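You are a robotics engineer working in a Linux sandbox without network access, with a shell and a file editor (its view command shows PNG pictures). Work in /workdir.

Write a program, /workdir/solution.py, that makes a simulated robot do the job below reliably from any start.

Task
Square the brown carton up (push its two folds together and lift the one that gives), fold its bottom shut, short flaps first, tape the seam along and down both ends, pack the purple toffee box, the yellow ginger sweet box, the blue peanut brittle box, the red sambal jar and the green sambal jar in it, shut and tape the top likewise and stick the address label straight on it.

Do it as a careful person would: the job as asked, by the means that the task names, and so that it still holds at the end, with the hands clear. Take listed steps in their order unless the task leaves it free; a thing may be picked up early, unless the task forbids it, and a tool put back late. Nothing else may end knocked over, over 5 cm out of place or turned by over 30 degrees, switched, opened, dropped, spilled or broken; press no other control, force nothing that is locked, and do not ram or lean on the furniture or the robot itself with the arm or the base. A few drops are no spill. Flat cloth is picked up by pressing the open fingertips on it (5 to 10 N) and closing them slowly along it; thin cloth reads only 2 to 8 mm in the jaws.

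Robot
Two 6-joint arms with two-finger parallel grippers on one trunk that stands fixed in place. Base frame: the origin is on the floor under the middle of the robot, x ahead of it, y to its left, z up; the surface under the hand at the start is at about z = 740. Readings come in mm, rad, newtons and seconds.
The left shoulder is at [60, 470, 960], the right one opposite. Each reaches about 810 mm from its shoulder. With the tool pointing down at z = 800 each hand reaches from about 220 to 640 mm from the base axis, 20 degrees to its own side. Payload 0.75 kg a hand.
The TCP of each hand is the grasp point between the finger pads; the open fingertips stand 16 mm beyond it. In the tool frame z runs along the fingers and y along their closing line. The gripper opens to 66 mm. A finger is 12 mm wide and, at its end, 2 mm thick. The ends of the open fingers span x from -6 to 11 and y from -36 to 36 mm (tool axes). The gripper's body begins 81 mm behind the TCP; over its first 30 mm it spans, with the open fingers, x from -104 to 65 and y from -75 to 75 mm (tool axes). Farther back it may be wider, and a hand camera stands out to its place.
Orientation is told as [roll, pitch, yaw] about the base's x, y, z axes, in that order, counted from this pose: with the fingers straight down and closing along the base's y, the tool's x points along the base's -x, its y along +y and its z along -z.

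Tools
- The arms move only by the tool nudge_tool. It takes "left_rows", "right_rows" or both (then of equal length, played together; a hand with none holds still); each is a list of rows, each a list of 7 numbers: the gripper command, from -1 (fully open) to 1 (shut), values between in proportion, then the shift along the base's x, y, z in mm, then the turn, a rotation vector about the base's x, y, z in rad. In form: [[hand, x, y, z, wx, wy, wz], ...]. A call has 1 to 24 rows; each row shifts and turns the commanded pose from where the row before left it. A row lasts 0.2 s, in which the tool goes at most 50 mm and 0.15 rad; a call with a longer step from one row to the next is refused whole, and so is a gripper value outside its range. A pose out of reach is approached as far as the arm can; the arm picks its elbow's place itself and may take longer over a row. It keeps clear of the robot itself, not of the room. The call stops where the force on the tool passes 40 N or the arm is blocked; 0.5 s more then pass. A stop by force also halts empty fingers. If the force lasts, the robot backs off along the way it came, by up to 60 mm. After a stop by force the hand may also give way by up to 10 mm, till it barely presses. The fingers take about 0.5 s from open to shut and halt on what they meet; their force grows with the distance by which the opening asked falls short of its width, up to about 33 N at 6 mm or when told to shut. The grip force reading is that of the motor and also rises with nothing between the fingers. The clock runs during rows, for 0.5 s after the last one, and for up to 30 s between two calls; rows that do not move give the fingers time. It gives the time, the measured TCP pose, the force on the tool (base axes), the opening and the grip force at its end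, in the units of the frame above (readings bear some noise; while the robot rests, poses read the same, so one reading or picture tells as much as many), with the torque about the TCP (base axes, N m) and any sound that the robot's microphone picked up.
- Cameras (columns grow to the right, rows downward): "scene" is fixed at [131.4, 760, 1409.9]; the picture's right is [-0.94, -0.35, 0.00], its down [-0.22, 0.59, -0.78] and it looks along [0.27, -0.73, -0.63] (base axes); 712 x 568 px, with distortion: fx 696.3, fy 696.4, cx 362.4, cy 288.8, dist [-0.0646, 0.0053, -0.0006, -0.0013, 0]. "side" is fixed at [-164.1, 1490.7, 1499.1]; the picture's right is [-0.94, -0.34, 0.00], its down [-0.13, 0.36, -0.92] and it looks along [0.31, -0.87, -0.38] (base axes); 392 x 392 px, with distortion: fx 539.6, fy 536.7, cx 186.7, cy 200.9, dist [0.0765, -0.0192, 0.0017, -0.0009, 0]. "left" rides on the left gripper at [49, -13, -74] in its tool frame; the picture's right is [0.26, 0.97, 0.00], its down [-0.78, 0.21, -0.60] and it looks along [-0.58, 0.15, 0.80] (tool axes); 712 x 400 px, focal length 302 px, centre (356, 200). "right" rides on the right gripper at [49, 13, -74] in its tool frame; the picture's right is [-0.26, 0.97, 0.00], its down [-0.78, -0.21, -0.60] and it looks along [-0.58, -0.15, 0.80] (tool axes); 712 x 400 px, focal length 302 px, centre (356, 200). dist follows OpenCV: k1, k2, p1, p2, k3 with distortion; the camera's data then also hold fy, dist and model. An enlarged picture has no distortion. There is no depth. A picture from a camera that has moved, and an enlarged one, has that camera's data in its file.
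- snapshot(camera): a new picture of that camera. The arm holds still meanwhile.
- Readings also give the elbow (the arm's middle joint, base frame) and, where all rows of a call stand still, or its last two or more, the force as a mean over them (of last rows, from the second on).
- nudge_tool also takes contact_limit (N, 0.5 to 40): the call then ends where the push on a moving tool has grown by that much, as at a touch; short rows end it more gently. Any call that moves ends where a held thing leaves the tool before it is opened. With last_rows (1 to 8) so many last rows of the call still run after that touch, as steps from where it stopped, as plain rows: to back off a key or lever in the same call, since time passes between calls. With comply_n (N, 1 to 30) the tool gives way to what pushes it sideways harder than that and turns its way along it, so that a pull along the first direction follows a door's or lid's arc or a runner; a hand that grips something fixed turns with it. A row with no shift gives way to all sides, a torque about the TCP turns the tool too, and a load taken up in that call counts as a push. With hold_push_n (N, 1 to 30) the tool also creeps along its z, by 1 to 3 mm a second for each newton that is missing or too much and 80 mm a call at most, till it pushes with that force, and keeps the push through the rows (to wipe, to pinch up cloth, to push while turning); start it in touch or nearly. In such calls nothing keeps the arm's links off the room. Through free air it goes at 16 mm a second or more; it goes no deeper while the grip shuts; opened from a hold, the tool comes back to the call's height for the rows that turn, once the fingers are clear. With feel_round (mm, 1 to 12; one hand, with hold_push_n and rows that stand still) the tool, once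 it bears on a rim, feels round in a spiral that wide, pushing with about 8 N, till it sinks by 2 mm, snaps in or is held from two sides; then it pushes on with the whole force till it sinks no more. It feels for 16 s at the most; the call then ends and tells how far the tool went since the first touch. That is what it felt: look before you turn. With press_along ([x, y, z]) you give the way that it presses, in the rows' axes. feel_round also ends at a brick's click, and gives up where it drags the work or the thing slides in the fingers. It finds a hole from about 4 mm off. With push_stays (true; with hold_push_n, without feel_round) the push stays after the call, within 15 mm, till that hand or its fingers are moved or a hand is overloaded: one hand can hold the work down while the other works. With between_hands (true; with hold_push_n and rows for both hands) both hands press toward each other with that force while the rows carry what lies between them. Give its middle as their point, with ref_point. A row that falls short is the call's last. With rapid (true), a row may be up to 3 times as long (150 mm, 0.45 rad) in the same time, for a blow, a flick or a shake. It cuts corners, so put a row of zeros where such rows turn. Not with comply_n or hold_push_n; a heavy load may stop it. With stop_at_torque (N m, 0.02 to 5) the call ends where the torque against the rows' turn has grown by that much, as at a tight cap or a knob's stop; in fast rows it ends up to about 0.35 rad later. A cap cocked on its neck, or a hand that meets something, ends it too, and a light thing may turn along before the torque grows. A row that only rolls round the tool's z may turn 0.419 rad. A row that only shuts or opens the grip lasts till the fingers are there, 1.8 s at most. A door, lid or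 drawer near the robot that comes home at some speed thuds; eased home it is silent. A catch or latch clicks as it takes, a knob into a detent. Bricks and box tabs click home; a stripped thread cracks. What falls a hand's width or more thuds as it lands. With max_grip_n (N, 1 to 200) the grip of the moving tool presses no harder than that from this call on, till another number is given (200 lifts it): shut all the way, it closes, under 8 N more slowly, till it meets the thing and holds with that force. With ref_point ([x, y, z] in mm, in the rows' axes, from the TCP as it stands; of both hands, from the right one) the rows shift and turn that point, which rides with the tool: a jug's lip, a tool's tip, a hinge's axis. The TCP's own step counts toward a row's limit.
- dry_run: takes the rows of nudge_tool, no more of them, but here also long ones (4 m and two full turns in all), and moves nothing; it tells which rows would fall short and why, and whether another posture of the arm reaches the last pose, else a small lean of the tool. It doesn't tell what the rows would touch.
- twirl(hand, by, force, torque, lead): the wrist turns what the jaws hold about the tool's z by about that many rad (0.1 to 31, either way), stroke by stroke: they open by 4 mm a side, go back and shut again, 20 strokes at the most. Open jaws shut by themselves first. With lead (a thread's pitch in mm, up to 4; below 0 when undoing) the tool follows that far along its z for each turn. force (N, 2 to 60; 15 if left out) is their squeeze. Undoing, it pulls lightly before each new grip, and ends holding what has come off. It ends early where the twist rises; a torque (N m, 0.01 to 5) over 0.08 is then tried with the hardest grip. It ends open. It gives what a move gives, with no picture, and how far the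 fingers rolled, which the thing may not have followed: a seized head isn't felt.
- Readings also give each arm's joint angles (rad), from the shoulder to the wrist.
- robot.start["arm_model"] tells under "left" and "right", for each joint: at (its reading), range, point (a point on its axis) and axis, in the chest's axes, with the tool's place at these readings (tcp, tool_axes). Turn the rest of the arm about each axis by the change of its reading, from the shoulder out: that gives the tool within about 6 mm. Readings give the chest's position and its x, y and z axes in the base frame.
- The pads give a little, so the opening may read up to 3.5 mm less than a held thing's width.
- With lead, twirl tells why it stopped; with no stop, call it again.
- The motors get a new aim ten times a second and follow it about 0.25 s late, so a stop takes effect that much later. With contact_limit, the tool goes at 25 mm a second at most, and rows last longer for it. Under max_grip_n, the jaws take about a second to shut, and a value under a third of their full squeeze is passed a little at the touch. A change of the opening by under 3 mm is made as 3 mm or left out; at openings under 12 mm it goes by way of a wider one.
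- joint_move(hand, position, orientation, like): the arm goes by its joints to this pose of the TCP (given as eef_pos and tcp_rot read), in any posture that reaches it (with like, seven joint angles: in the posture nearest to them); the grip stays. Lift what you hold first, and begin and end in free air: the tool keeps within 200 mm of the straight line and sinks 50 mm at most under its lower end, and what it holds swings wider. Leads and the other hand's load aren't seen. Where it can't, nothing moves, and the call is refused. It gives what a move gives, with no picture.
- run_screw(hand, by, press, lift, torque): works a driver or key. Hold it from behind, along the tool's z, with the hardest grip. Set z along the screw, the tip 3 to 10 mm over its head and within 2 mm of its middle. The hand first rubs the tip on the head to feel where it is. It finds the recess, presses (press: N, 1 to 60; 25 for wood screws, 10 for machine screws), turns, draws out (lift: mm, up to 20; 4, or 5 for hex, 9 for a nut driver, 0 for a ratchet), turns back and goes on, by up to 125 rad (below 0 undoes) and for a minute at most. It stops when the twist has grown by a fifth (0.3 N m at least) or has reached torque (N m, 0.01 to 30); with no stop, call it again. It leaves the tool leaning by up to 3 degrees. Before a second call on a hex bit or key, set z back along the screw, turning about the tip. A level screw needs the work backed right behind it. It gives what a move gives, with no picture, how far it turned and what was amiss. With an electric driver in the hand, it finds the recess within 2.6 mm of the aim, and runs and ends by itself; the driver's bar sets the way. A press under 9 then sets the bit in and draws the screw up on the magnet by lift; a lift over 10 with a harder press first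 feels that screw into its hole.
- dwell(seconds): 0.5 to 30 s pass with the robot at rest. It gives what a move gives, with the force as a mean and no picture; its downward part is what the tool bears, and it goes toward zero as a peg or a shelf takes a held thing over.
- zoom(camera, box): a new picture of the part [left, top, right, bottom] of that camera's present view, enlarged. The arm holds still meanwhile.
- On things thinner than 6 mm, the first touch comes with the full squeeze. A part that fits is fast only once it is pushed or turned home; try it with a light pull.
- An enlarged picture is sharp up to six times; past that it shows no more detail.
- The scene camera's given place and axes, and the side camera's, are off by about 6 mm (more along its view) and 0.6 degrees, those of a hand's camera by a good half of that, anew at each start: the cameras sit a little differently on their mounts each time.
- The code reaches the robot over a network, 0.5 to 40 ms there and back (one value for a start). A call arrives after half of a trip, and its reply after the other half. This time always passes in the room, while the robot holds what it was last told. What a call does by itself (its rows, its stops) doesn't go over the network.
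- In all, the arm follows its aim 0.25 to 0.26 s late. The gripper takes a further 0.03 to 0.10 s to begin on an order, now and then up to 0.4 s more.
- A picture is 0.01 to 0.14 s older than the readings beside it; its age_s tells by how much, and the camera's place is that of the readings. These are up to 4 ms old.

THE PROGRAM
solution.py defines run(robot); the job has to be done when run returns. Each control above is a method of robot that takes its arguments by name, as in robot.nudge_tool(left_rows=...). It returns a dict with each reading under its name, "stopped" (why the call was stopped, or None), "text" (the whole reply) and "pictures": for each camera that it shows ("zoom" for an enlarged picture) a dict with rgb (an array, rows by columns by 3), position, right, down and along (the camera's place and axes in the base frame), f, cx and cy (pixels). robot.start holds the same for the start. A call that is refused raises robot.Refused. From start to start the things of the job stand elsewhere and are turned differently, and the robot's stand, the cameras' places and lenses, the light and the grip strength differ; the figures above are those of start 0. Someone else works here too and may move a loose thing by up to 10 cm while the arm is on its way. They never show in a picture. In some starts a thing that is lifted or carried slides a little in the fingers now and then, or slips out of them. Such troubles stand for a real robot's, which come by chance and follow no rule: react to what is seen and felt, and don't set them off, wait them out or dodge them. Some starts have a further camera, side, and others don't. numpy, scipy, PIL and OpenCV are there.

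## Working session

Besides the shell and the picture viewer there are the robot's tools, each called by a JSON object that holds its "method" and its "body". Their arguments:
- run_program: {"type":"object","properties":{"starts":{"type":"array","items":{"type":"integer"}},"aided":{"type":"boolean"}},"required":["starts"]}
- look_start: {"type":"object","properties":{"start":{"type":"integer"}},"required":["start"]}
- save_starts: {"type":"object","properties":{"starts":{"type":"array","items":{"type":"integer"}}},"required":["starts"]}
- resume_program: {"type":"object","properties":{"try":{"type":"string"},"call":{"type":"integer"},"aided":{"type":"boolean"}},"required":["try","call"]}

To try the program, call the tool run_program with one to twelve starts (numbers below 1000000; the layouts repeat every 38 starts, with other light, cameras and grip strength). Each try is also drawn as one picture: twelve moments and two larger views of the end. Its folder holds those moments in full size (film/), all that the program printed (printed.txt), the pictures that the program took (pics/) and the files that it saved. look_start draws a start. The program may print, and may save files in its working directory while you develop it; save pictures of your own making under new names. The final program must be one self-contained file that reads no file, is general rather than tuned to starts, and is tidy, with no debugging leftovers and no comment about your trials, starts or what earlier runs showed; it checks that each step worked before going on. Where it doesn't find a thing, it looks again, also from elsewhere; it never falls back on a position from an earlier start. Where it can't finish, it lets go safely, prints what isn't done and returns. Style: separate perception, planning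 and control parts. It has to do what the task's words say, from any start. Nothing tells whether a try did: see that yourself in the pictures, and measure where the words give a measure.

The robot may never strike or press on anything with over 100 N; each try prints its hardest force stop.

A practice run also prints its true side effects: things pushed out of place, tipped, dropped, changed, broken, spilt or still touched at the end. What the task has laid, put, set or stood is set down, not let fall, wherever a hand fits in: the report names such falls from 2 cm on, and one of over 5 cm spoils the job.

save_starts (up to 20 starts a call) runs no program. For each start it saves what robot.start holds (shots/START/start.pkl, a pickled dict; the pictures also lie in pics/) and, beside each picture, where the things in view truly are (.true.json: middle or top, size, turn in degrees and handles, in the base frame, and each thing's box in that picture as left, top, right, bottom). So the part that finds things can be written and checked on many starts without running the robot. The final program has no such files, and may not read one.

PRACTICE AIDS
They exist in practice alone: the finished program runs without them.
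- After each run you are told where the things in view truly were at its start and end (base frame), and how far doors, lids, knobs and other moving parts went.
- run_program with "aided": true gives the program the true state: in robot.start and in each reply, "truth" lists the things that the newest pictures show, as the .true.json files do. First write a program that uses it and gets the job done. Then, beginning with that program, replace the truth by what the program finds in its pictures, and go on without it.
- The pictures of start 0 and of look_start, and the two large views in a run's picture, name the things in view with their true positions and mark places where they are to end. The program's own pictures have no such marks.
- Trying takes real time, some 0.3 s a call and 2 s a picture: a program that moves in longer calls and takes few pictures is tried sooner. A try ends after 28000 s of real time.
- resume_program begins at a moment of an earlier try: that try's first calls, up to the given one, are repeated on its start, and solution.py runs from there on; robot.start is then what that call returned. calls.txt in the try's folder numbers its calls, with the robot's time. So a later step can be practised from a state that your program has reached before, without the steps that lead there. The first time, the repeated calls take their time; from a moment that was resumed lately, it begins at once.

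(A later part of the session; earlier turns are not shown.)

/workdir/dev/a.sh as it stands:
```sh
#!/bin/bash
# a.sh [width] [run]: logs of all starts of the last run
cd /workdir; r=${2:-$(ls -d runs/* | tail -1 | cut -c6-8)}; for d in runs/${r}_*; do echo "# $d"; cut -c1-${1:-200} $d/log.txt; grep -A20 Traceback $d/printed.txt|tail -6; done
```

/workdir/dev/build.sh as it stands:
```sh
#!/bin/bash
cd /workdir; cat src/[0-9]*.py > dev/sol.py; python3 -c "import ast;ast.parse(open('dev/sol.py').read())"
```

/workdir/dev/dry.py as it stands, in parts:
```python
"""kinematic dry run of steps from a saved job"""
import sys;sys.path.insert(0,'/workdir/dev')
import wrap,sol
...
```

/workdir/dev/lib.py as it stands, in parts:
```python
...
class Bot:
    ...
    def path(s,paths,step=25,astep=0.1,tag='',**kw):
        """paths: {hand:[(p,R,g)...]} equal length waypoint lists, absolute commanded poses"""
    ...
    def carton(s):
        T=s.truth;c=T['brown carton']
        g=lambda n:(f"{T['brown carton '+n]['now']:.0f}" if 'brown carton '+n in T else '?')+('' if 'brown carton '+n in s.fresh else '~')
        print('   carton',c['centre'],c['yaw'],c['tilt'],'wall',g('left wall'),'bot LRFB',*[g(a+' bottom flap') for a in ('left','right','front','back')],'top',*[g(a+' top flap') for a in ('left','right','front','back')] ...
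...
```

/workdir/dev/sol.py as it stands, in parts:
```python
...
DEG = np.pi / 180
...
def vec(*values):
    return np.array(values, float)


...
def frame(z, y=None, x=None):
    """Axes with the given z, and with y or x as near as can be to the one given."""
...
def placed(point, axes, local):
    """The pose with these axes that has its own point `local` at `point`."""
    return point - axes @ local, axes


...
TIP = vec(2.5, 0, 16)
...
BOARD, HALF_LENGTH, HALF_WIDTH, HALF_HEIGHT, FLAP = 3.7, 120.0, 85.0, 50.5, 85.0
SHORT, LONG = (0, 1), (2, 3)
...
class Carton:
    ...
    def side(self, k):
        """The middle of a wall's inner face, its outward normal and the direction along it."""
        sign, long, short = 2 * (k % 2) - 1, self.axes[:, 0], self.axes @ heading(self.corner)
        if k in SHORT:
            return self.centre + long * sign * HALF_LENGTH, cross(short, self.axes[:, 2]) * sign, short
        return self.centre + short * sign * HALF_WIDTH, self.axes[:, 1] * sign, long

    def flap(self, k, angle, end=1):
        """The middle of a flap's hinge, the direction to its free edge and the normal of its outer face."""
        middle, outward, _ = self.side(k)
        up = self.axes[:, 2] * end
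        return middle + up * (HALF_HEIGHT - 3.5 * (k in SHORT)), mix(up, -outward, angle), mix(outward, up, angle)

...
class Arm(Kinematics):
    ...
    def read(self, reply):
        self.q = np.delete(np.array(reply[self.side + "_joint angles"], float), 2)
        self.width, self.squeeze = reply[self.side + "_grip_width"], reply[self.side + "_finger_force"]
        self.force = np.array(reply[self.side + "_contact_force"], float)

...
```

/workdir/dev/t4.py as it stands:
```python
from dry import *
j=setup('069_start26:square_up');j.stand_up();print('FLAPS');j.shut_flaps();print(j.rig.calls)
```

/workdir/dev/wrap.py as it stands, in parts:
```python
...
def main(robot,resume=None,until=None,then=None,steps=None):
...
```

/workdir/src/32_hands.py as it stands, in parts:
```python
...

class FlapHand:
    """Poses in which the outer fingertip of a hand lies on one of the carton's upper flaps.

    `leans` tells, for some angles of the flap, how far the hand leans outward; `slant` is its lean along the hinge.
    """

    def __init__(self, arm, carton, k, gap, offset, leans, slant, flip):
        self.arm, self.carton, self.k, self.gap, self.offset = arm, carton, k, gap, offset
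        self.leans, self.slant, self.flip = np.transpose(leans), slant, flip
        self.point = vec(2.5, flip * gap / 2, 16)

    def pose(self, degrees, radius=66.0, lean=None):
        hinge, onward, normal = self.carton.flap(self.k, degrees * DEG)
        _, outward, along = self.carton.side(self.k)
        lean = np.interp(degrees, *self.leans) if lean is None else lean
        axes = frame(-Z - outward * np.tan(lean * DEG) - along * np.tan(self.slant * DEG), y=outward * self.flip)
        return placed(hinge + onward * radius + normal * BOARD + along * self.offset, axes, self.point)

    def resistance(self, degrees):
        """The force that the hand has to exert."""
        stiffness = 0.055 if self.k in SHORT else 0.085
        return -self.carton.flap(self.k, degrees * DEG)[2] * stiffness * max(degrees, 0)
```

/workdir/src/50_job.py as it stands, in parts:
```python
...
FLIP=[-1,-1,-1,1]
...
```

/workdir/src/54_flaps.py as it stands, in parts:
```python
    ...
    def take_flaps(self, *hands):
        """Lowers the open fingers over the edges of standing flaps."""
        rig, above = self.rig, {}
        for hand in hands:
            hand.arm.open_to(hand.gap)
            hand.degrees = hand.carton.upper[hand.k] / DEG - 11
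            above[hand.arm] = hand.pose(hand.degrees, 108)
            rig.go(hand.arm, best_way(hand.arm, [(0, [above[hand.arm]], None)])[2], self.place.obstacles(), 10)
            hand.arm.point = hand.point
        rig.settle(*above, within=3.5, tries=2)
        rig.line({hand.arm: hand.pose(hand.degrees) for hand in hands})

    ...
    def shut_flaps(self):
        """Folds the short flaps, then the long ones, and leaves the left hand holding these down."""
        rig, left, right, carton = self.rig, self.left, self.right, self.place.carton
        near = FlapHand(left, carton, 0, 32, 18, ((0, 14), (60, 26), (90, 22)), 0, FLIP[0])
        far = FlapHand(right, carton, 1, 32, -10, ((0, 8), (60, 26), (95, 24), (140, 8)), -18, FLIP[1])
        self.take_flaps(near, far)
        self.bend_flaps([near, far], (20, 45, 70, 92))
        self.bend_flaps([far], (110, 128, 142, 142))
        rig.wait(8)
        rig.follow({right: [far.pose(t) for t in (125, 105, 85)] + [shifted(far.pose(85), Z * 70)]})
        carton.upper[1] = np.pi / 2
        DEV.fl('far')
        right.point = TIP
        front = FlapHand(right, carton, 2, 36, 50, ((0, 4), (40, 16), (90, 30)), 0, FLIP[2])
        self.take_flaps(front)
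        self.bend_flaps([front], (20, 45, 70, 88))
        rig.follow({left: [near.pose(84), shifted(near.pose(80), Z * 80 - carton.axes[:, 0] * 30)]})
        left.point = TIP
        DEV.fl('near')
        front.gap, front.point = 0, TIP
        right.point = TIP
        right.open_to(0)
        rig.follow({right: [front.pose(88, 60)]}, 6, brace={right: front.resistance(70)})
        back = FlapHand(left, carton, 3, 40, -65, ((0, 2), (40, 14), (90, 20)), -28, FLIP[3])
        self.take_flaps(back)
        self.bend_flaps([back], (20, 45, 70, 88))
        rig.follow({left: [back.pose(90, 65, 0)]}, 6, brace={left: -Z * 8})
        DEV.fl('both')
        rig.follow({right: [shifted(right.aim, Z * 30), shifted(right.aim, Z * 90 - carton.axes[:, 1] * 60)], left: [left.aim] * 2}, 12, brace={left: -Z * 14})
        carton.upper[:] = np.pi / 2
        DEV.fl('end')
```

```bash
cd /workdir; python3 - <<'E'
p='src/32_hands.py';s=open(p).read()
i=s.index("class FlapHand")
s=s[:i]+'''class FlapHand:
    """Poses in which a fingertip lies on the outer face of one of the carton's upper flaps.

    `stances` tells, for some angles of the flap, how far the hand leans outward and along the hinge. With a gap,
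    the flap begins between the fingers; without, the shut fingers push with their edge.
    """

    def __init__(self, arm, carton, k, gap, offset, stances, flip=1):
        self.arm, self.carton, self.k, self.gap, self.offset, self.flip = arm, carton, k, gap, offset, flip
        self.stances, self.degrees = np.transpose(stances), carton.upper[k] / DEG - 12

    def pose(self, degrees, radius=66.0, lean=None):
        hinge, onward, normal = self.carton.flap(self.k, degrees * DEG)
        _, outward, along = self.carton.side(self.k)
        usual, slant = (np.interp(degrees, self.stances[0], row) for row in self.stances[1:])
        down = -Z - outward * np.tan((usual if lean is None else lean) * DEG) - along * np.tan(slant * DEG)
        spot = hinge + onward * radius + normal * BOARD + along * self.offset
        if self.gap:
            return placed(spot, frame(down, y=outward * self.flip), vec(2.5, self.flip * self.gap / 2, 16))
        return placed(spot, frame(down, x=-outward), vec(np.interp(degrees, (50, 100), (10, -5)), 0, 16))

    def resistance(self, degrees):
        """The force that the hand has to exert."""
        stiffness = 0.055 if self.k in SHORT else 0.085
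        return -self.carton.flap(self.k, degrees * DEG)[2] * stiffness * max(degrees, 0)


'''
open(p,'w').write(s)
p='src/54_flaps.py';s=open(p).read()
s=s.replace("            hand.degrees = hand.carton.upper[hand.k] / DEG - 11\n","").replace("            hand.arm.point = hand.point\n","")
s=s.replace("FlapHand(left, carton, 0, 32, 18, ((0, 14), (60, 26), (90, 22)), 0, FLIP[0])","FlapHand(left, carton, 0, 32, 20, ((0, 14, 0), (60, 24, 0), (90, 18, -4)), FLIP[0])")
s=s.replace("FlapHand(right, carton, 1, 32, -10, ((0, 8), (60, 26), (95, 24), (140, 8)), -18, FLIP[1])","FlapHand(right, carton, 1, 0, 0, ((0, 18, -20), (55, 24, -14), (95, 22, 0), (140, 14, 0)))")
s=s.replace("FlapHand(right, carton, 2, 36, 50, ((0, 4), (40, 16), (90, 30)), 0, FLIP[2])","FlapHand(right, carton, 2, 36, 50, ((0, 4, 0), (40, 16, 0), (90, 30, 0)), -1)")
s=s.replace("FlapHand(left, carton, 3, 40, -65, ((0, 2), (40, 14), (90, 20)), -28, FLIP[3])","FlapHand(left, carton, 3, 40, -65, ((0, 2, -28), (40, 14, -28), (90, 20, -28)))")
s=s.replace("        right.point = TIP\n","").replace("        left.point = TIP\n","").replace("        front.gap, front.point = 0, TIP\n","        front.gap = 1\n")
open(p,'w').write(s)
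E
for f in 1 -1; do sed -i "s/^FLIP=.*/FLIP=[$f]/" src/50_job.py; bash dev/build.sh; (cd dev; python3 t4.py | sed -n '/FLAPS/,$p' | head -18);done
```

```text
FLAPS
s1 l q[ 64  25  58  -5  83 116] mg0.58 body109 link210 st193 ob291 apart413
s1 r q[22 35 47 23 91 58] mg0.40 body95 link167 st179 ob312 apart205
f l q[ 63  27  63  -5  76 116] mg0.68 body67 link176 st190 ob288 r q[23 33 58 23 83 55] mg0.60 body59 link138 st182 ob296 apart188
f l q[ 62  32  55  -6  76 115] mg0.54 body60 link161 st181 ob278 r q[26 31 61 24 83 58] mg0.63 body40 link131 st185 ob300 apart130
f l q[ 62  34  54  -8  70 115] mg0.53 body49 link144 st177 ob273 r q[28 32 63 25 83 59] mg0.62 body22 link115 st183 ob295 apart96
f l q[ 61  39  52 -10  69 115] mg0.48 body43 link119 st168 ob265 r q[31 35 61 23 87 64] mg0.57 body10 link96 st178 ob291 apart57
f l q[ 61  46  43 -10  75 114] mg0.33 body24 link95 st153 ob252 r q[33 40 56 19 92 70] mg0.48 body9 link80 st168 ob282 apart23
f r q[34 40 58 17 89 70] mg0.47 body6 link68 st167 ob279 apart26
f r q[35 41 60 14 85 70] mg0.46 body6 link56 st166 ob275 apart32
f r q[34 41 61 12 83 69] mg0.45 body6 link48 st165 ob270 apart38
f r q[34 41 61 12 83 69] mg0.45 body6 link48 st165 ob270 apart38
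f r q[ 33  38  44  21 103  73] mg0.35 body71 link135 st171 ob309 apart53
s1 r q[39 11 79 -1 87 78] mg0.62 body106 link206 st212 ob436 apart78
f r q[39 13 84 -1 80 78] mg0.74 body64 link171 st210 ob413 apart61
f r q[40 16 80  1 75 79] mg0.83 body63 link165 st207 ob389 apart46
f r q[39 16 84  3 64 78] mg0.90 body50 link166 st207 ob367 apart33
f r q[39 15 90  5 51 75] mg0.91 body49 link180 st207 ob347 apart24
FLAPS
s1 l q[ 64  26  57  -5  83 -63] mg0.57 body107 link210 st192 ob290 apart383
s1 r q[22 35 47 23 91 58] mg0.40 body95 link167 st179 ob312 apart204
f l q[ 64  27  62  -5  76 -63] mg0.67 body65 link176 st189 ob288 r q[23 33 58 23 83 55] mg0.60 body59 link138 st182 ob296 apart187
f l q[ 63  33  54  -6  76 -64] mg0.52 body57 link160 st180 ob277 r q[26 31 61 24 83 58] mg0.63 body40 link131 st185 ob300 apart128
f l q[ 62  35  53  -8  70 -64] mg0.51 body42 link144 st176 ob273 r q[28 32 63 25 83 59] mg0.62 body22 link115 st183 ob295 apart94
f l q[ 62  39  50 -10  69 -64] mg0.46 body20 link120 st167 ob265 r q[31 35 61 23 87 64] mg0.57 body10 link96 st178 ob291 apart55
f l q[ 62  47  41 -10  76 -65] mg0.30 body6 link96 st152 ob251 r q[33 40 56 19 92 70] mg0.48 body9 link80 st168 ob282 apart22
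f r q[34 40 58 17 89 70] mg0.47 body6 link68 st167 ob279 apart25
f r q[35 41 60 14 85 70] mg0.46 body6 link56 st166 ob275 apart32
f r q[34 41 61 12 83 69] mg0.45 body6 link48 st165 ob270 apart38
f r q[34 41 61 12 83 69] mg0.45 body6 link48 st165 ob270 apart38
f r q[ 33  38  44  21 103  73] mg0.35 body71 link135 st171 ob309 apart52
s1 r q[39 11 79 -1 87 78] mg0.62 body106 link206 st212 ob436 apart71
f r q[39 13 84 -1 80 78] mg0.74 body64 link171 st210 ob413 apart44
f r q[40 16 80  1 75 79] mg0.83 body63 link165 st207 ob389 apart43
f r q[39 16 84  3 64 78] mg0.90 body50 link166 st207 ob367 apart29
f r q[39 15 90  5 51 75] mg0.91 body49 link180 st207 ob347 apart19
```

```bash
cd /workdir; sed -i 's/, FLIP\[0\])/, -1)/' src/54_flaps.py; sed -i '/^FLIP=/d' src/50_job.py; bash dev/build.sh; cat > dev/r.sh <<'E'
#!/bin/bash
# r.sh "run:step ..." [until]: solution.py resumes from the saved job of the same start
cat > /workdir/solution.py <<F
import sys,os;sys.path.insert(0,'/workdir/dev')
from wrap import *
def run(robot):
    s=os.getcwd().split('_')[-1];spec=[x for x in "$1".split() if glob.glob(f'/workdir/runs/{x.split(":")[0]}_{s}')]
    main(robot,resume=spec[0].replace(':',f'_{s}:') if spec else None,until="$2" or None)
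F
bash /workdir/dev/build.sh
E
chmod +x dev/r.sh; dev/r.sh "069:square_up 068:square_up"
```

```text
(no output)
```

{"method": "resume_program", "body": {"try": "069_start26", "call": 151, "aided": true}}

```text
start 26: the program ran to its end; ended at 233 s after 33 calls; force stops 1, the hardest at 41 N; side effects: none; picture: runs/070_start26/film.png
truly, at the start (base frame, mm): brown carton middle [465.0, 85.0, 742.0], turned -90.0 degrees; purple toffee box middle [489.0, 298.0, 756.0], turned -166.0 degrees; brown carton inside top [420.0, 85.0, 828.0], turned -90.0 degrees; yellow ginger sweet box middle [442.0, 471.0, 755.0], turned 134.0 degrees; blue peanut brittle box middle [679.0, 365.0, 757.0], turned 179.0 degrees; red sambal jar middle [332.0, 299.0, 770.0], turned 37.0 degrees; green sambal jar middle [319.0, 446.0, 770.0], turned -176.0 degrees; address label middle [685.0, -250.0, 815.0], turned -90.0 degrees; brown carton back bottom flap middle [371.0, -85.0, 752.0], turned to 0.0 degrees (shut 90.0, open 0.0); brown carton front bottom flap middle [371.0, 85.0, 742.0], turned to 0.0 degrees (shut 90.0, open 0.0); brown carton left bottom flap middle [375.0, 120.0, 749.0], turned to 0.0 degrees (shut 90.0, open 0.0); brown carton back wall middle [465.0, -85.0, 752.0], turned to 178.0 degrees (shut 90.0, open 0.0); brown carton left wall middle [465.0, 120.0, 749.0], turned to 2.0 degrees (shut 90.0, open 0.0); brown carton back top flap middle [559.0, -85.0, 752.0], turned to 0.0 degrees (shut 90.0, open 0.0); brown carton front top flap middle [559.0, 85.0, 742.0], turned to 0.0 degrees (shut 90.0, open 0.0); brown carton left top flap middle [555.0, 120.0, 749.0], turned to 0.0 degrees (shut 90.0, open 0.0)
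truly, at the end (base frame, mm): brown carton middle [306.0, -102.0, 876.0], turned -37.0 degrees; purple toffee box middle [542.0, 531.0, 756.0], turned -90.0 degrees; brown carton inside top [359.0, -33.0, 921.0], turned -37.0 degrees; yellow ginger sweet box middle [442.0, 471.0, 755.0], turned 134.0 degrees; blue peanut brittle box middle [679.0, 365.0, 757.0], turned 179.0 degrees; red sambal jar middle [528.0, 396.0, 770.0], turned 15.0 degrees; green sambal jar middle [319.0, 446.0, 770.0], turned -176.0 degrees; address label middle [685.0, -250.0, 815.0], turned -90.0 degrees; brown carton right bottom flap middle [460.0, -110.0, 966.0], turned to -0.1 degrees (shut 90.0, open 0.0); brown carton right wall middle [460.0, -110.0, 876.0], turned to 86.3 degrees (shut 90.0, open 0.0); brown carton front bottom flap middle [306.0, -102.0, 970.0], turned to -0.5 degrees (shut 90.0, open 0.0); brown carton back bottom flap middle [420.0, 30.0, 970.0], turned to -0.7 degrees (shut 90.0, open 0.0); brown carton back wall middle [420.0, 30.0, 876.0], turned to 93.7 degrees (shut 90.0, open 0.0); brown carton left bottom flap middle [273.0, 32.0, 965.0], turned to 12.5 degrees (shut 90.0, open 0.0); brown carton right top flap middle [460.0, -110.0, 787.0], turned to 0.1 degrees (shut 90.0, open 0.0); brown carton left wall middle [266.0, 38.0, 876.0], turned to 86.3 degrees (shut 90.0, open 0.0)
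truly, parts that move: brown carton back bottom flap turns from 90 (shut) to 0 (open) degrees: 0 at the start, -1.6 to 0.1 on the way, -0.7 at the end; brown carton front bottom flap turns from 90 (shut) to 0 (open) degrees: 0 at the start, -1.4 to 0.1 on the way, -0.5 at the end; brown carton left bottom flap turns from 90 (shut) to 0 (open) degrees: 0 at the start, 0 to 12.5 on the way, 12.5 at the end; brown carton back wall turns from 90 (shut) to 0 (open) degrees: 178 at the start, 45 to 178 on the way, 93.7 at the end; brown carton left wall turns from 90 (shut) to 0 (open) degrees: 2 at the start, 2 to 135 on the way, 86.3 at the end; brown carton back top flap turns from 90 (shut) to 0 (open) degrees: 0 at the start, 0 to 0.1 on the way, 0.1 at the end; brown carton front top flap turns from 90 (shut) to 0 (open) degrees: 0 at the start, 0 to 0 on the way, 0 at the end; brown carton left top flap turns from 90 (shut) to 0 (open) degrees: 0 at the start, 0 to 0 on the way, -0 at the end
```

```bash
cd /workdir; dev/a.sh 200
```

```text
# runs/070_start26
   M[403 -83 876] yaw-39 cor83 up[14 -5 -2 -1] lo[0 0 0 0] sh0.99 | T[342, -147, 876] -38/90 w82~,82 B -0~ 0 0 -1~ T -0~ 0~ 0~ 0~
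== stand_up call 165 sim 214 real 31 T[342, -147, 876] -38/90 w82~,82 B -0~ 0 0 -1~ T -0~ 0~ 0~ 0~
  20 L[-86  19  98]m[ 3 -3 17]F[-5  2 -1] R[102   3 108]m[6 0 0]F[ 0 -1  0] T[304, -125, 876] -45/90 w85,85 B 12 0 -1 -1 T -0~ 0 0~ 0~
  45 L[-59  15  94]m[ 0 -3  8]F[-2  1  1] R[81  5 97]m[ 2  0 -3]F[ 0 -1  0] T[304, -120, 876] -40/90 w85,85 B 12 0 -1 -1 T -0~ 0 0~ 0~
  70 L[-45  13  73]m[ 2 -2  6]F[-5  2 -2] R[63  6 69]m[-2  2  4]F[-1 -4 -1] T[297, -111, 876] -36/90 w85,85 B 12 0 -1 -1 T -0~ 0 0~ 0~
  92 L[-41   7  47]m[4 3 6]F[-6  2  0] R[62  6 46]m[-12   3   5]F[-1 -5 -1] T[296, -110, 876] -36/90 w85,85 B 12 0 -1 -1 T -0~ 0 0~ 0~
  110 L[-41   7  48]m[4 3 6]F[-4  3  0] R[61 10 45]m[-11  -2 -14]F[ 1  0 16] T[299, -107, 876] -36/90 w85,85 B 12 0 -1 -1 T -0~ 0 0~ 0~
  128 L[-41   7  48]m[4 3 6]F[-4  2  1] R[74 16 44]m[-15  -8 -32]F[ 0  2 35] T[309, -107, 883] -36/90 w85,85 B 12 7 -1 -1 T -0~ 0 0~ 0~
  [183] stopped in row 4 (right hand): the force on the tool passed its limit at 41 N (the readings are from after the stop); the commanded pose is now the measured one 
{name} call {p.n} sim {p.t:.0f} real {time.time()-t0:.0f}',tcarton())
    ~~~~~~~~~~~~~~~~~^^
  File "/workdir/dev/sol.py", line 1422, in shut_flaps
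    self.bend_flaps([far], (110, 128, 142, 142))
    ~~~~~~~~~~~~~~~^^^^^^^^^^^^^^^^^^^^^^^^^^^^^
  File "/workdir/dev/sol.py", line 1410, in bend_flaps
    self.rig.follow(paths, 12, brace={hand.arm: hand.resistance(degrees) for hand in hands})
    ~~~~~~~~~~~~~~~^^^^^^^^^^^^^^^^^^^^^^^^^^^^^^^^^^^^^^^^^^^^^^^^^^^^^^^^^^^^^^^^^^^^^^^^^
  File "/workdir/dev/sol.py", line 1035, in follow
    self.play(ways, pace)
    ~~~~~~~~~^^^^^^^^^^^^
  File "/workdir/dev/sol.py", line 1004, in play
    raise Trouble("an arm was stopped: " + str(reply["stopped"]))
sol.Trouble: an arm was stopped: stopped in row 4 (right hand): the force on the tool passed its limit at 41 N (the readings are from after the stop); the commanded pose is now the measured one

== fail 183
T[306, -102, 876] -37/90 w86,86 B 12 -0 -0 -1 T -0~ 0 0~ 0~
```

```bash
cd /workdir; cat > dev/pv.py <<'E'
"""pv.py run source first count [crop x0 y0 x1 y1]: montage of a run's pictures"""
import sys,glob,cv2,numpy as np
run,src=sys.argv[1:3];f=sorted(glob.glob(f'/workdir/runs/{run}*/pics/*_{src}.png'),key=lambda p:int(p.split('/')[-1].split('_')[0]))
sel=sys.argv[3];f=[f[int(i)] for i in sel.split(',')] if ',' in sel else f[slice(*[int(x) if x else None for x in sel.split(':')])]
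ims=[]
for x in f:
    im=cv2.imread(x)
    if len(sys.argv)>4:
        x0,y0,x1,y1=map(int,sys.argv[4:8]);im=im[y0:y1,x0:x1]
    w=int(sys.argv[8]) if len(sys.argv)>8 else 400
    im=cv2.resize(im,(w,im.shape[0]*w//im.shape[1]),interpolation=cv2.INTER_AREA if im.shape[1]>w else cv2.INTER_CUBIC);cv2.putText(im,x.split('/')[-1][:-4],(4,14),0,.5,(0,255,255),1);ims.append(im)
n=min(len(ims),max(1,1600//w));ims+=[ims[0]*0]*(-len(ims)%n)
cv2.imwrite('/workdir/dev/v.png',np.vstack([np.hstack(ims[i:i+n]) for i in range(0,len(ims),n)]))
E
python3 dev/pv.py 070 scene -8: 150 20 600 420 350; cat runs/070*/calls.txt | tail -22 | cut -c1-100
```

```text
163 213.5 s snapshot
164 213.6 s snapshot
165 213.7 s snapshot
166 217.5 s nudge_tool
167 220.2 s nudge_tool
168 220.9 s nudge_tool
169 221.9 s nudge_tool
170 222.8 s nudge_tool
171 224.8 s nudge_tool
172 224.8 s snapshot
173 226.1 s nudge_tool
174 226.1 s snapshot
175 227.7 s nudge_tool
176 227.7 s snapshot
177 228.8 s nudge_tool
178 228.8 s snapshot
179 230.0 s nudge_tool
180 230.0 s snapshot
181 231.3 s nudge_tool
182 231.4 s snapshot
183 233.1 s nudge_tool
184 233.1 s snapshot
```

View /workdir/dev/v.png

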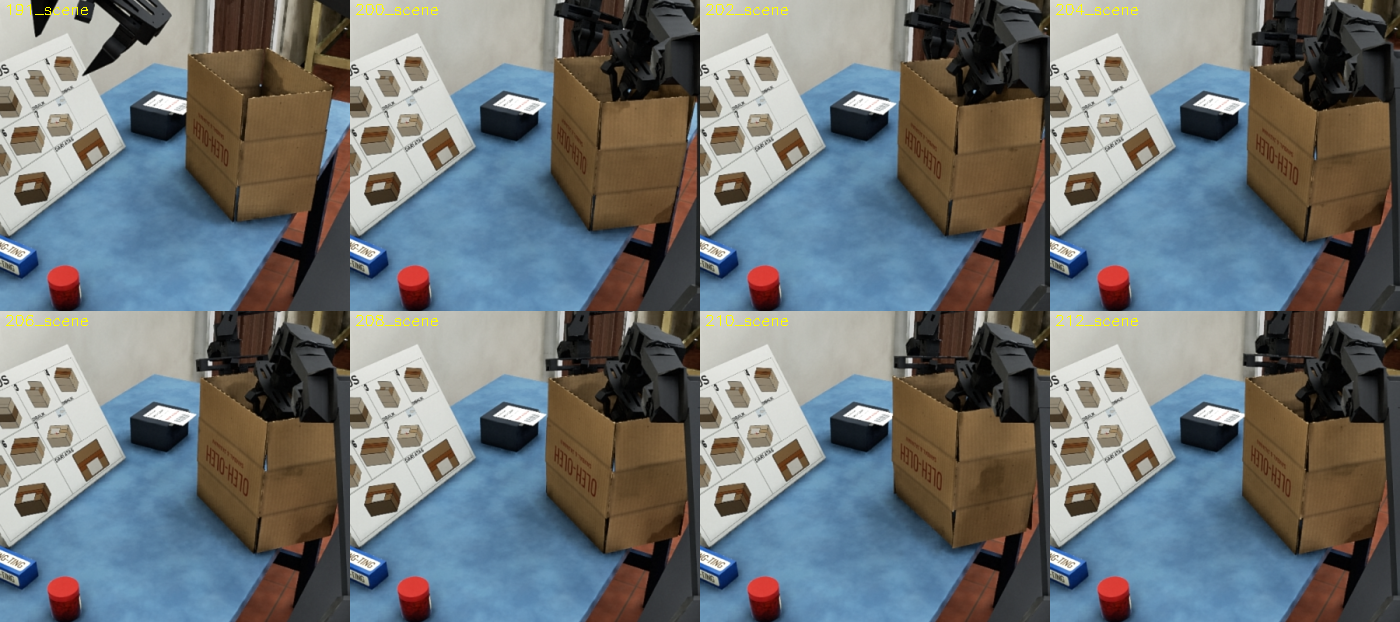

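```bash
cd /workdir; ls; ls src dev; wc -l src/*; cat dev/build.sh dev/r.sh dev/a.sh
```

```text
dev
pics
runs
shots
solution.py
src
start0
dev:
__pycache__
a.sh
ba.py
ba2.py
ba3.py
build.sh
c.sh
cat.py
dry.py
fitf.py
fitk.py
gun.py
l.sh
last.sh
lay.py
lib.py
m0.png
m1.png
m2.png
m3.png
m_056_start29.pkl
m_056_start3.pkl
mask.png
mksurvey.py
mkwatch.py
mont.py
p_056_start29.pkl
p_056_start3.pkl
pv.py
r.sh
scan_tape.py
sol.py
steps.py
survey.pkl
sv0.pkl
sv12.pkl
sv13.pkl
sv26.pkl
sv3.pkl
sv36.pkl
sv5.pkl
sv9.pkl
t1.py
t2.py
t3.py
t4.py
t5.py
tab.py
v.png
v2.png
wrap.py

src:
10_geometry.py
20_perception.py
22_models.py
24_carton.py
30_planning.py
32_hands.py
40_control.py
50_job.py
52_square.py
54_flaps.py
90_steps.py
  185 src/10_geometry.py
  193 src/20_perception.py
  181 src/22_models.py
   89 src/24_carton.py
  178 src/30_planning.py
   54 src/32_hands.py
  233 src/40_control.py
  166 src/50_job.py
   82 src/52_square.py
   81 src/54_flaps.py
    2 src/90_steps.py
 1444 total
#!/bin/bash
cd /workdir; cat src/[0-9]*.py > dev/sol.py; python3 -c "import ast;ast.parse(open('dev/sol.py').read())"
#!/bin/bash
# r.sh "run:step ..." [until]: solution.py resumes from the saved job of the same start
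cat > /workdir/solution.py <<F
import sys,os;sys.path.insert(0,'/workdir/dev')
from wrap import *
def run(robot):
    s=os.getcwd().split('_')[-1];spec=[x for x in "$1".split() if glob.glob(f'/workdir/runs/{x.split(":")[0]}_{s}')]
    main(robot,resume=spec[0].replace(':',f'_{s}:') if spec else None,until="$2" or None)
F
bash /workdir/dev/build.sh
#!/bin/bash
# a.sh [width] [run]: logs of all starts of the last run
cd /workdir; r=${2:-$(ls -d runs/* | tail -1 | cut -c6-8)}; for d in runs/${r}_*; do echo "# $d"; cut -c1-${1:-200} $d/log.txt; grep -A20 Traceback $d/printed.txt|tail -6; done
```

```bash
cd /workdir; cat src/00* src/10_geometry.py src/24_carton.py
```

```text
"""Set up a carton, pack it, tape it and label it with two arms.

The file has five parts: geometry and kinematics, perception, planning, control and the job itself.
Lengths are in mm, angles in rad and forces in N. A pose is a pair (position, rotation matrix).
"""
import itertools

import cv2
import numpy as np
from scipy.optimize import minimize
from scipy.spatial import cKDTree
from scipy.spatial.transform import Rotation

# ======================================================================================================
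# Geometry and kinematics
# ======================================================================================================

DEG = np.pi / 180
X, Y, Z = np.eye(3)
TABLE = 740.0
SIDES = ("left", "right")


class Trouble(Exception):
    """A step did not work out."""


def vec(*values):
    return np.array(values, float)


def norm(v):
    return float(np.linalg.norm(v))


def unit(v):
    return np.asarray(v, float) / np.linalg.norm(v)


def flat(v):
    return vec(v[0], v[1], 0)


def at_height(p, z):
    return vec(p[0], p[1], z)


def cross(a, b):
    return np.array([a[1] * b[2] - a[2] * b[1], a[2] * b[0] - a[0] * b[2], a[0] * b[1] - a[1] * b[0]])


def wrap(angle, period=2 * np.pi):
    return (angle + period / 2) % period - period / 2


def rot(v):
    """The matrix of a rotation vector."""
    return cv2.Rodrigues(np.asarray(v, float))[0]


def rotvec(matrix):
    return Rotation.from_matrix(matrix).as_rotvec()


def rot_y(a):
    c, s = np.cos(a), np.sin(a)
    return np.array([[c, 0, s], [0, 1, 0], [-s, 0, c]])


def rot_z(a):
    c, s = np.cos(a), np.sin(a)
    return np.array([[c, -s, 0], [s, c, 0], [0, 0, 1]])


def heading(yaw):
    return vec(np.cos(yaw), np.sin(yaw), 0)


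def mix(a, b, angle):
    """The direction that is turned by the angle from a toward b."""
    return a * np.cos(angle) + b * np.sin(angle)


def frame(z, y=None, x=None):
    """Axes with the given z, and with y or x as near as can be to the one given."""
    z = unit(z)
    if y is None:
        y = cross(z, x)
    y = unit(y - z * (y @ z))
    return np.column_stack([cross(y, z), y, z])


def blend(a, b, t):
    """The pose that lies the share t of the way from a to b."""
    return a[0] + (b[0] - a[0]) * t, rot(rotvec(b[1] @ a[1].T) * t) @ a[1]


def shifted(pose, by):
    return pose[0] + by, pose[1]


def turned(pose, matrix, about):
    return about + matrix @ (pose[0] - about), matrix @ pose[1]


def placed(point, axes, local):
    """The pose with these axes that has its own point `local` at `point`."""
    return point - axes @ local, axes


def box_corners(size):
    return np.array(list(itertools.product((-0.5, 0.5), repeat=3))) * size


UPPER_ARM, FOREARM, WRIST, ELBOW_OFFSET = 305.9, 300.0, 199.8, 0.1965
JOINT_LOW = vec(-3.0, -1.76, 0.42, -3.0, -1.78, -3.0)
JOINT_HIGH = vec(3.0, 1.17, 3.03, 3.0, 2.14, 3.0)
TIP = vec(2.5, 0, 16)


class Kinematics:
    """One arm. Joint angles are as they are read; `zero` is what the true angles have beyond that."""

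    def __init__(self, side):
        self.sign = 1 if side == "right" else -1
        self.shoulder = vec(60, -470 * self.sign, 960)
        self.zero = np.zeros(6)

    def chain(self, q):
        """TCP, tool axes, elbow, wrist and the six joint axes at the true angles q."""
        base = rot_z(self.sign * q[0])
        elbow = self.shoulder + (base @ rot_y(q[1] + ELBOW_OFFSET))[:, 2] * UPPER_ARM
        fore = base @ rot_y(q[1] + q[2])
        wrist = elbow + fore[:, 2] * FOREARM
        rolled = fore @ rot_z(self.sign * q[3])
        tool = rolled @ rot_y(q[4]) @ rot_z(self.sign * q[5])
        axes = [Z * self.sign, base[:, 1], base[:, 1], fore[:, 2] * self.sign, rolled[:, 1], tool[:, 2] * self.sign]
        return wrist + tool[:, 2] * WRIST, tool, elbow, wrist, axes

    def pose(self, q):
        return self.chain(q + self.zero)[:2]

    def read_pose(self, q):
        """The pose that the robot itself reckons from these angles."""
        return self.chain(q)[:2]

    def solutions(self, pose):
        """The joint angles for a pose, with the wrist bent forward and backward; none if out of reach."""
        reach = pose[0] - pose[1][:, 2] * WRIST - self.shoulder
        d, r = norm(reach), np.hypot(*reach[:2])
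        if not 30 < d < UPPER_ARM + FOREARM - 0.1:
            return []
        turn = np.arctan2(reach[1], reach[0])
        upper = np.arctan2(r, reach[2]) - np.arccos((UPPER_ARM ** 2 + d * d - FOREARM ** 2) / (2 * UPPER_ARM * d))
        fore = np.arctan2(r - UPPER_ARM * np.sin(upper), reach[2] - UPPER_ARM * np.cos(upper))
        fore = upper + (fore - upper) % (2 * np.pi)
        m = (rot_z(turn) @ rot_y(fore)).T @ pose[1]
        return [vec(self.sign * turn, upper - ELBOW_OFFSET, fore - upper + ELBOW_OFFSET,
                    self.sign * np.arctan2(b * m[1, 2], b * m[0, 2]), b * np.arccos(np.clip(m[2, 2], -1, 1)),
                    self.sign * np.arctan2(b * m[2, 1], -b * m[2, 0])) - self.zero for b in (1, -1)]

    def nearest(self, start, pose, point=TIP):
        """Angles near `start` that bring the tool's `point` to where the pose has it, and the axes nearly."""
        q, goal = start.copy(), pose[0] + pose[1] @ point
        for _ in range(30):
            p, tool, elbow, wrist, axes = self.chain(q + self.zero)
            p = p + tool @ point
            pivots = (self.shoulder, self.shoulder, elbow, wrist, wrist, wrist)
            jacobian = np.array([np.r_[cross(a, p - o), 150 * a] for a, o in zip(axes, pivots)]).T
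            miss = np.r_[goal - p, 150 * rotvec(pose[1] @ tool.T)]
            pull, normal = jacobian.T @ miss + 50 * (start - q), jacobian.T @ jacobian + 50 * np.eye(6)
            step = np.linalg.solve(normal, pull)
            held = (q <= JOINT_LOW) & (step < 0) | (q >= JOINT_HIGH) & (step > 0)
            if held.any():
                step = np.linalg.solve(normal + np.diag(held * 1e10), pull)
            q = np.clip(q + step * min(1, 0.3 / (np.abs(step).max() + 1e-9)), JOINT_LOW, JOINT_HIGH)
            if np.abs(step).max() < 2e-4:
                break
        return q


def joint_margin(q):
    return float(np.minimum(q - JOINT_LOW, JOINT_HIGH - q).min())


BOARD, HALF_LENGTH, HALF_WIDTH, HALF_HEIGHT, FLAP = 3.7, 120.0, 85.0, 50.5, 85.0
SHORT, LONG = (0, 1), (2, 3)
CARD_LIKING = liking(card=1, orange=0.3, red=0, yellow=0, purple=0, green=0, blue=-0.3, other=-0.3)


class Carton:
    """The carton as twelve boards. Its x runs along the seam and its z toward the flaps that count as upper.

    Sides 0 and 1 are the short ones at -x and +x, sides 2 and 3 the long ones at -y and +y. `corner` is the
    angle from x to the short walls. A flap's angle is 0 when it is in line with its wall and 90 degrees when shut.
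    """

    def __init__(self, centre, axes, corner):
        self.centre, self.axes, self.corner = centre, axes, corner
        self.upper, self.lower = np.zeros(4), np.zeros(4)

    @property
    def yaw(self):
        return np.arctan2(self.axes[1, 0], self.axes[0, 0])

    @property
    def pose(self):
        return self.centre, self.axes

    def at(self, along, across, up):
        return self.centre + self.axes @ vec(along, across, up)

    def side(self, k):
        """The middle of a wall's inner face, its outward normal and the direction along it."""
        sign, long, short = 2 * (k % 2) - 1, self.axes[:, 0], self.axes @ heading(self.corner)
        if k in SHORT:
            return self.centre + long * sign * HALF_LENGTH, cross(short, self.axes[:, 2]) * sign, short
        return self.centre + short * sign * HALF_WIDTH, self.axes[:, 1] * sign, long

    def flap(self, k, angle, end=1):
        """The middle of a flap's hinge, the direction to its free edge and the normal of its outer face."""
        middle, outward, _ = self.side(k)
        up = self.axes[:, 2] * end
        return middle + up * (HALF_HEIGHT - 3.5 * (k in SHORT)), mix(up, -outward, angle), mix(outward, up, angle)

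    def boards(self):
        """The middles of the boards, their axes (as rows) and their sizes."""
        boards = []
        for k in range(4):
            middle, outward, along = self.side(k)
            span = 2 * (HALF_WIDTH if k in SHORT else HALF_LENGTH)
            boards.append((middle + outward * BOARD / 2, (along, self.axes[:, 2], outward), (span, 2 * HALF_HEIGHT, BOARD)))
            for end, angles in ((1, self.upper), (-1, self.lower)):
                hinge, onward, normal = self.flap(k, angles[k], end)
                boards.append((hinge + onward * FLAP / 2 + normal * BOARD / 2, (along, onward, normal),
                               (span - 12 * (k in SHORT), FLAP, BOARD)))
        return (np.array(part) for part in zip(*boards))

    def parts(self):
        middles, axes, sizes = self.boards()
        return middles[:, None] + (box_corners(1.0)[None] * sizes[:, None]) @ axes

    def distance(self, points):
        middles, axes, sizes = self.boards()
        beyond = np.abs(np.einsum("bij,bnj->bni", axes, points[None] - middles[:, None])) - sizes[:, None] / 2
        return (np.linalg.norm(np.maximum(beyond, 0), axis=2) + np.minimum(beyond.max(axis=2), 0)).min(axis=0)

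    def changed(self, shift=(0, 0, 0), turn=0.0, corner=0.0, upper=0.0, lower=0.0):
        other = Carton(self.centre + shift, rot_z(turn) @ self.axes, self.corner + corner)
        if abs(self.axes[2, 1]) > 0.9:
            other.centre = at_height(other.centre, TABLE + BOARD + HALF_WIDTH * np.sin(other.corner))
        other.upper, other.lower = self.upper + upper, self.lower + lower
        return other

    def fitted(self, views, corner=False, flaps=(), reach=12.0):
        """The carton moved on the table, and bent where that is asked for, until its outline suits the views."""
        evidence, flaps = Evidence(views, CARD_LIKING), list(flaps)

        def variant(values):
            upper, values = np.zeros(4), np.r_[values, np.zeros(5)]
            upper[flaps] = values[3 + corner:][:len(flaps)]
            return self.changed(flat(values), values[2], values[3] * corner, upper)

        values = best_values(lambda v: evidence.score(variant(v).parts()), np.zeros(3), (reach, reach, reach / 120))
        steps = np.r_[4, 4, 0.03, [0.08] * corner, [0.15] * len(flaps)]
        if len(steps) > 3:
            values = best_values(lambda v: evidence.score(variant(v).parts()), np.r_[values, 0 * steps[3:]], steps, 5.0, 3)
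        best = variant(values)
        pixels, best.share = evidence.support(best.parts())
        if pixels < 3000 or best.share < 0.85:
            raise Trouble("the carton was not seen where it should be")
        return best

cat: 'src/00*': No such file or directory
```

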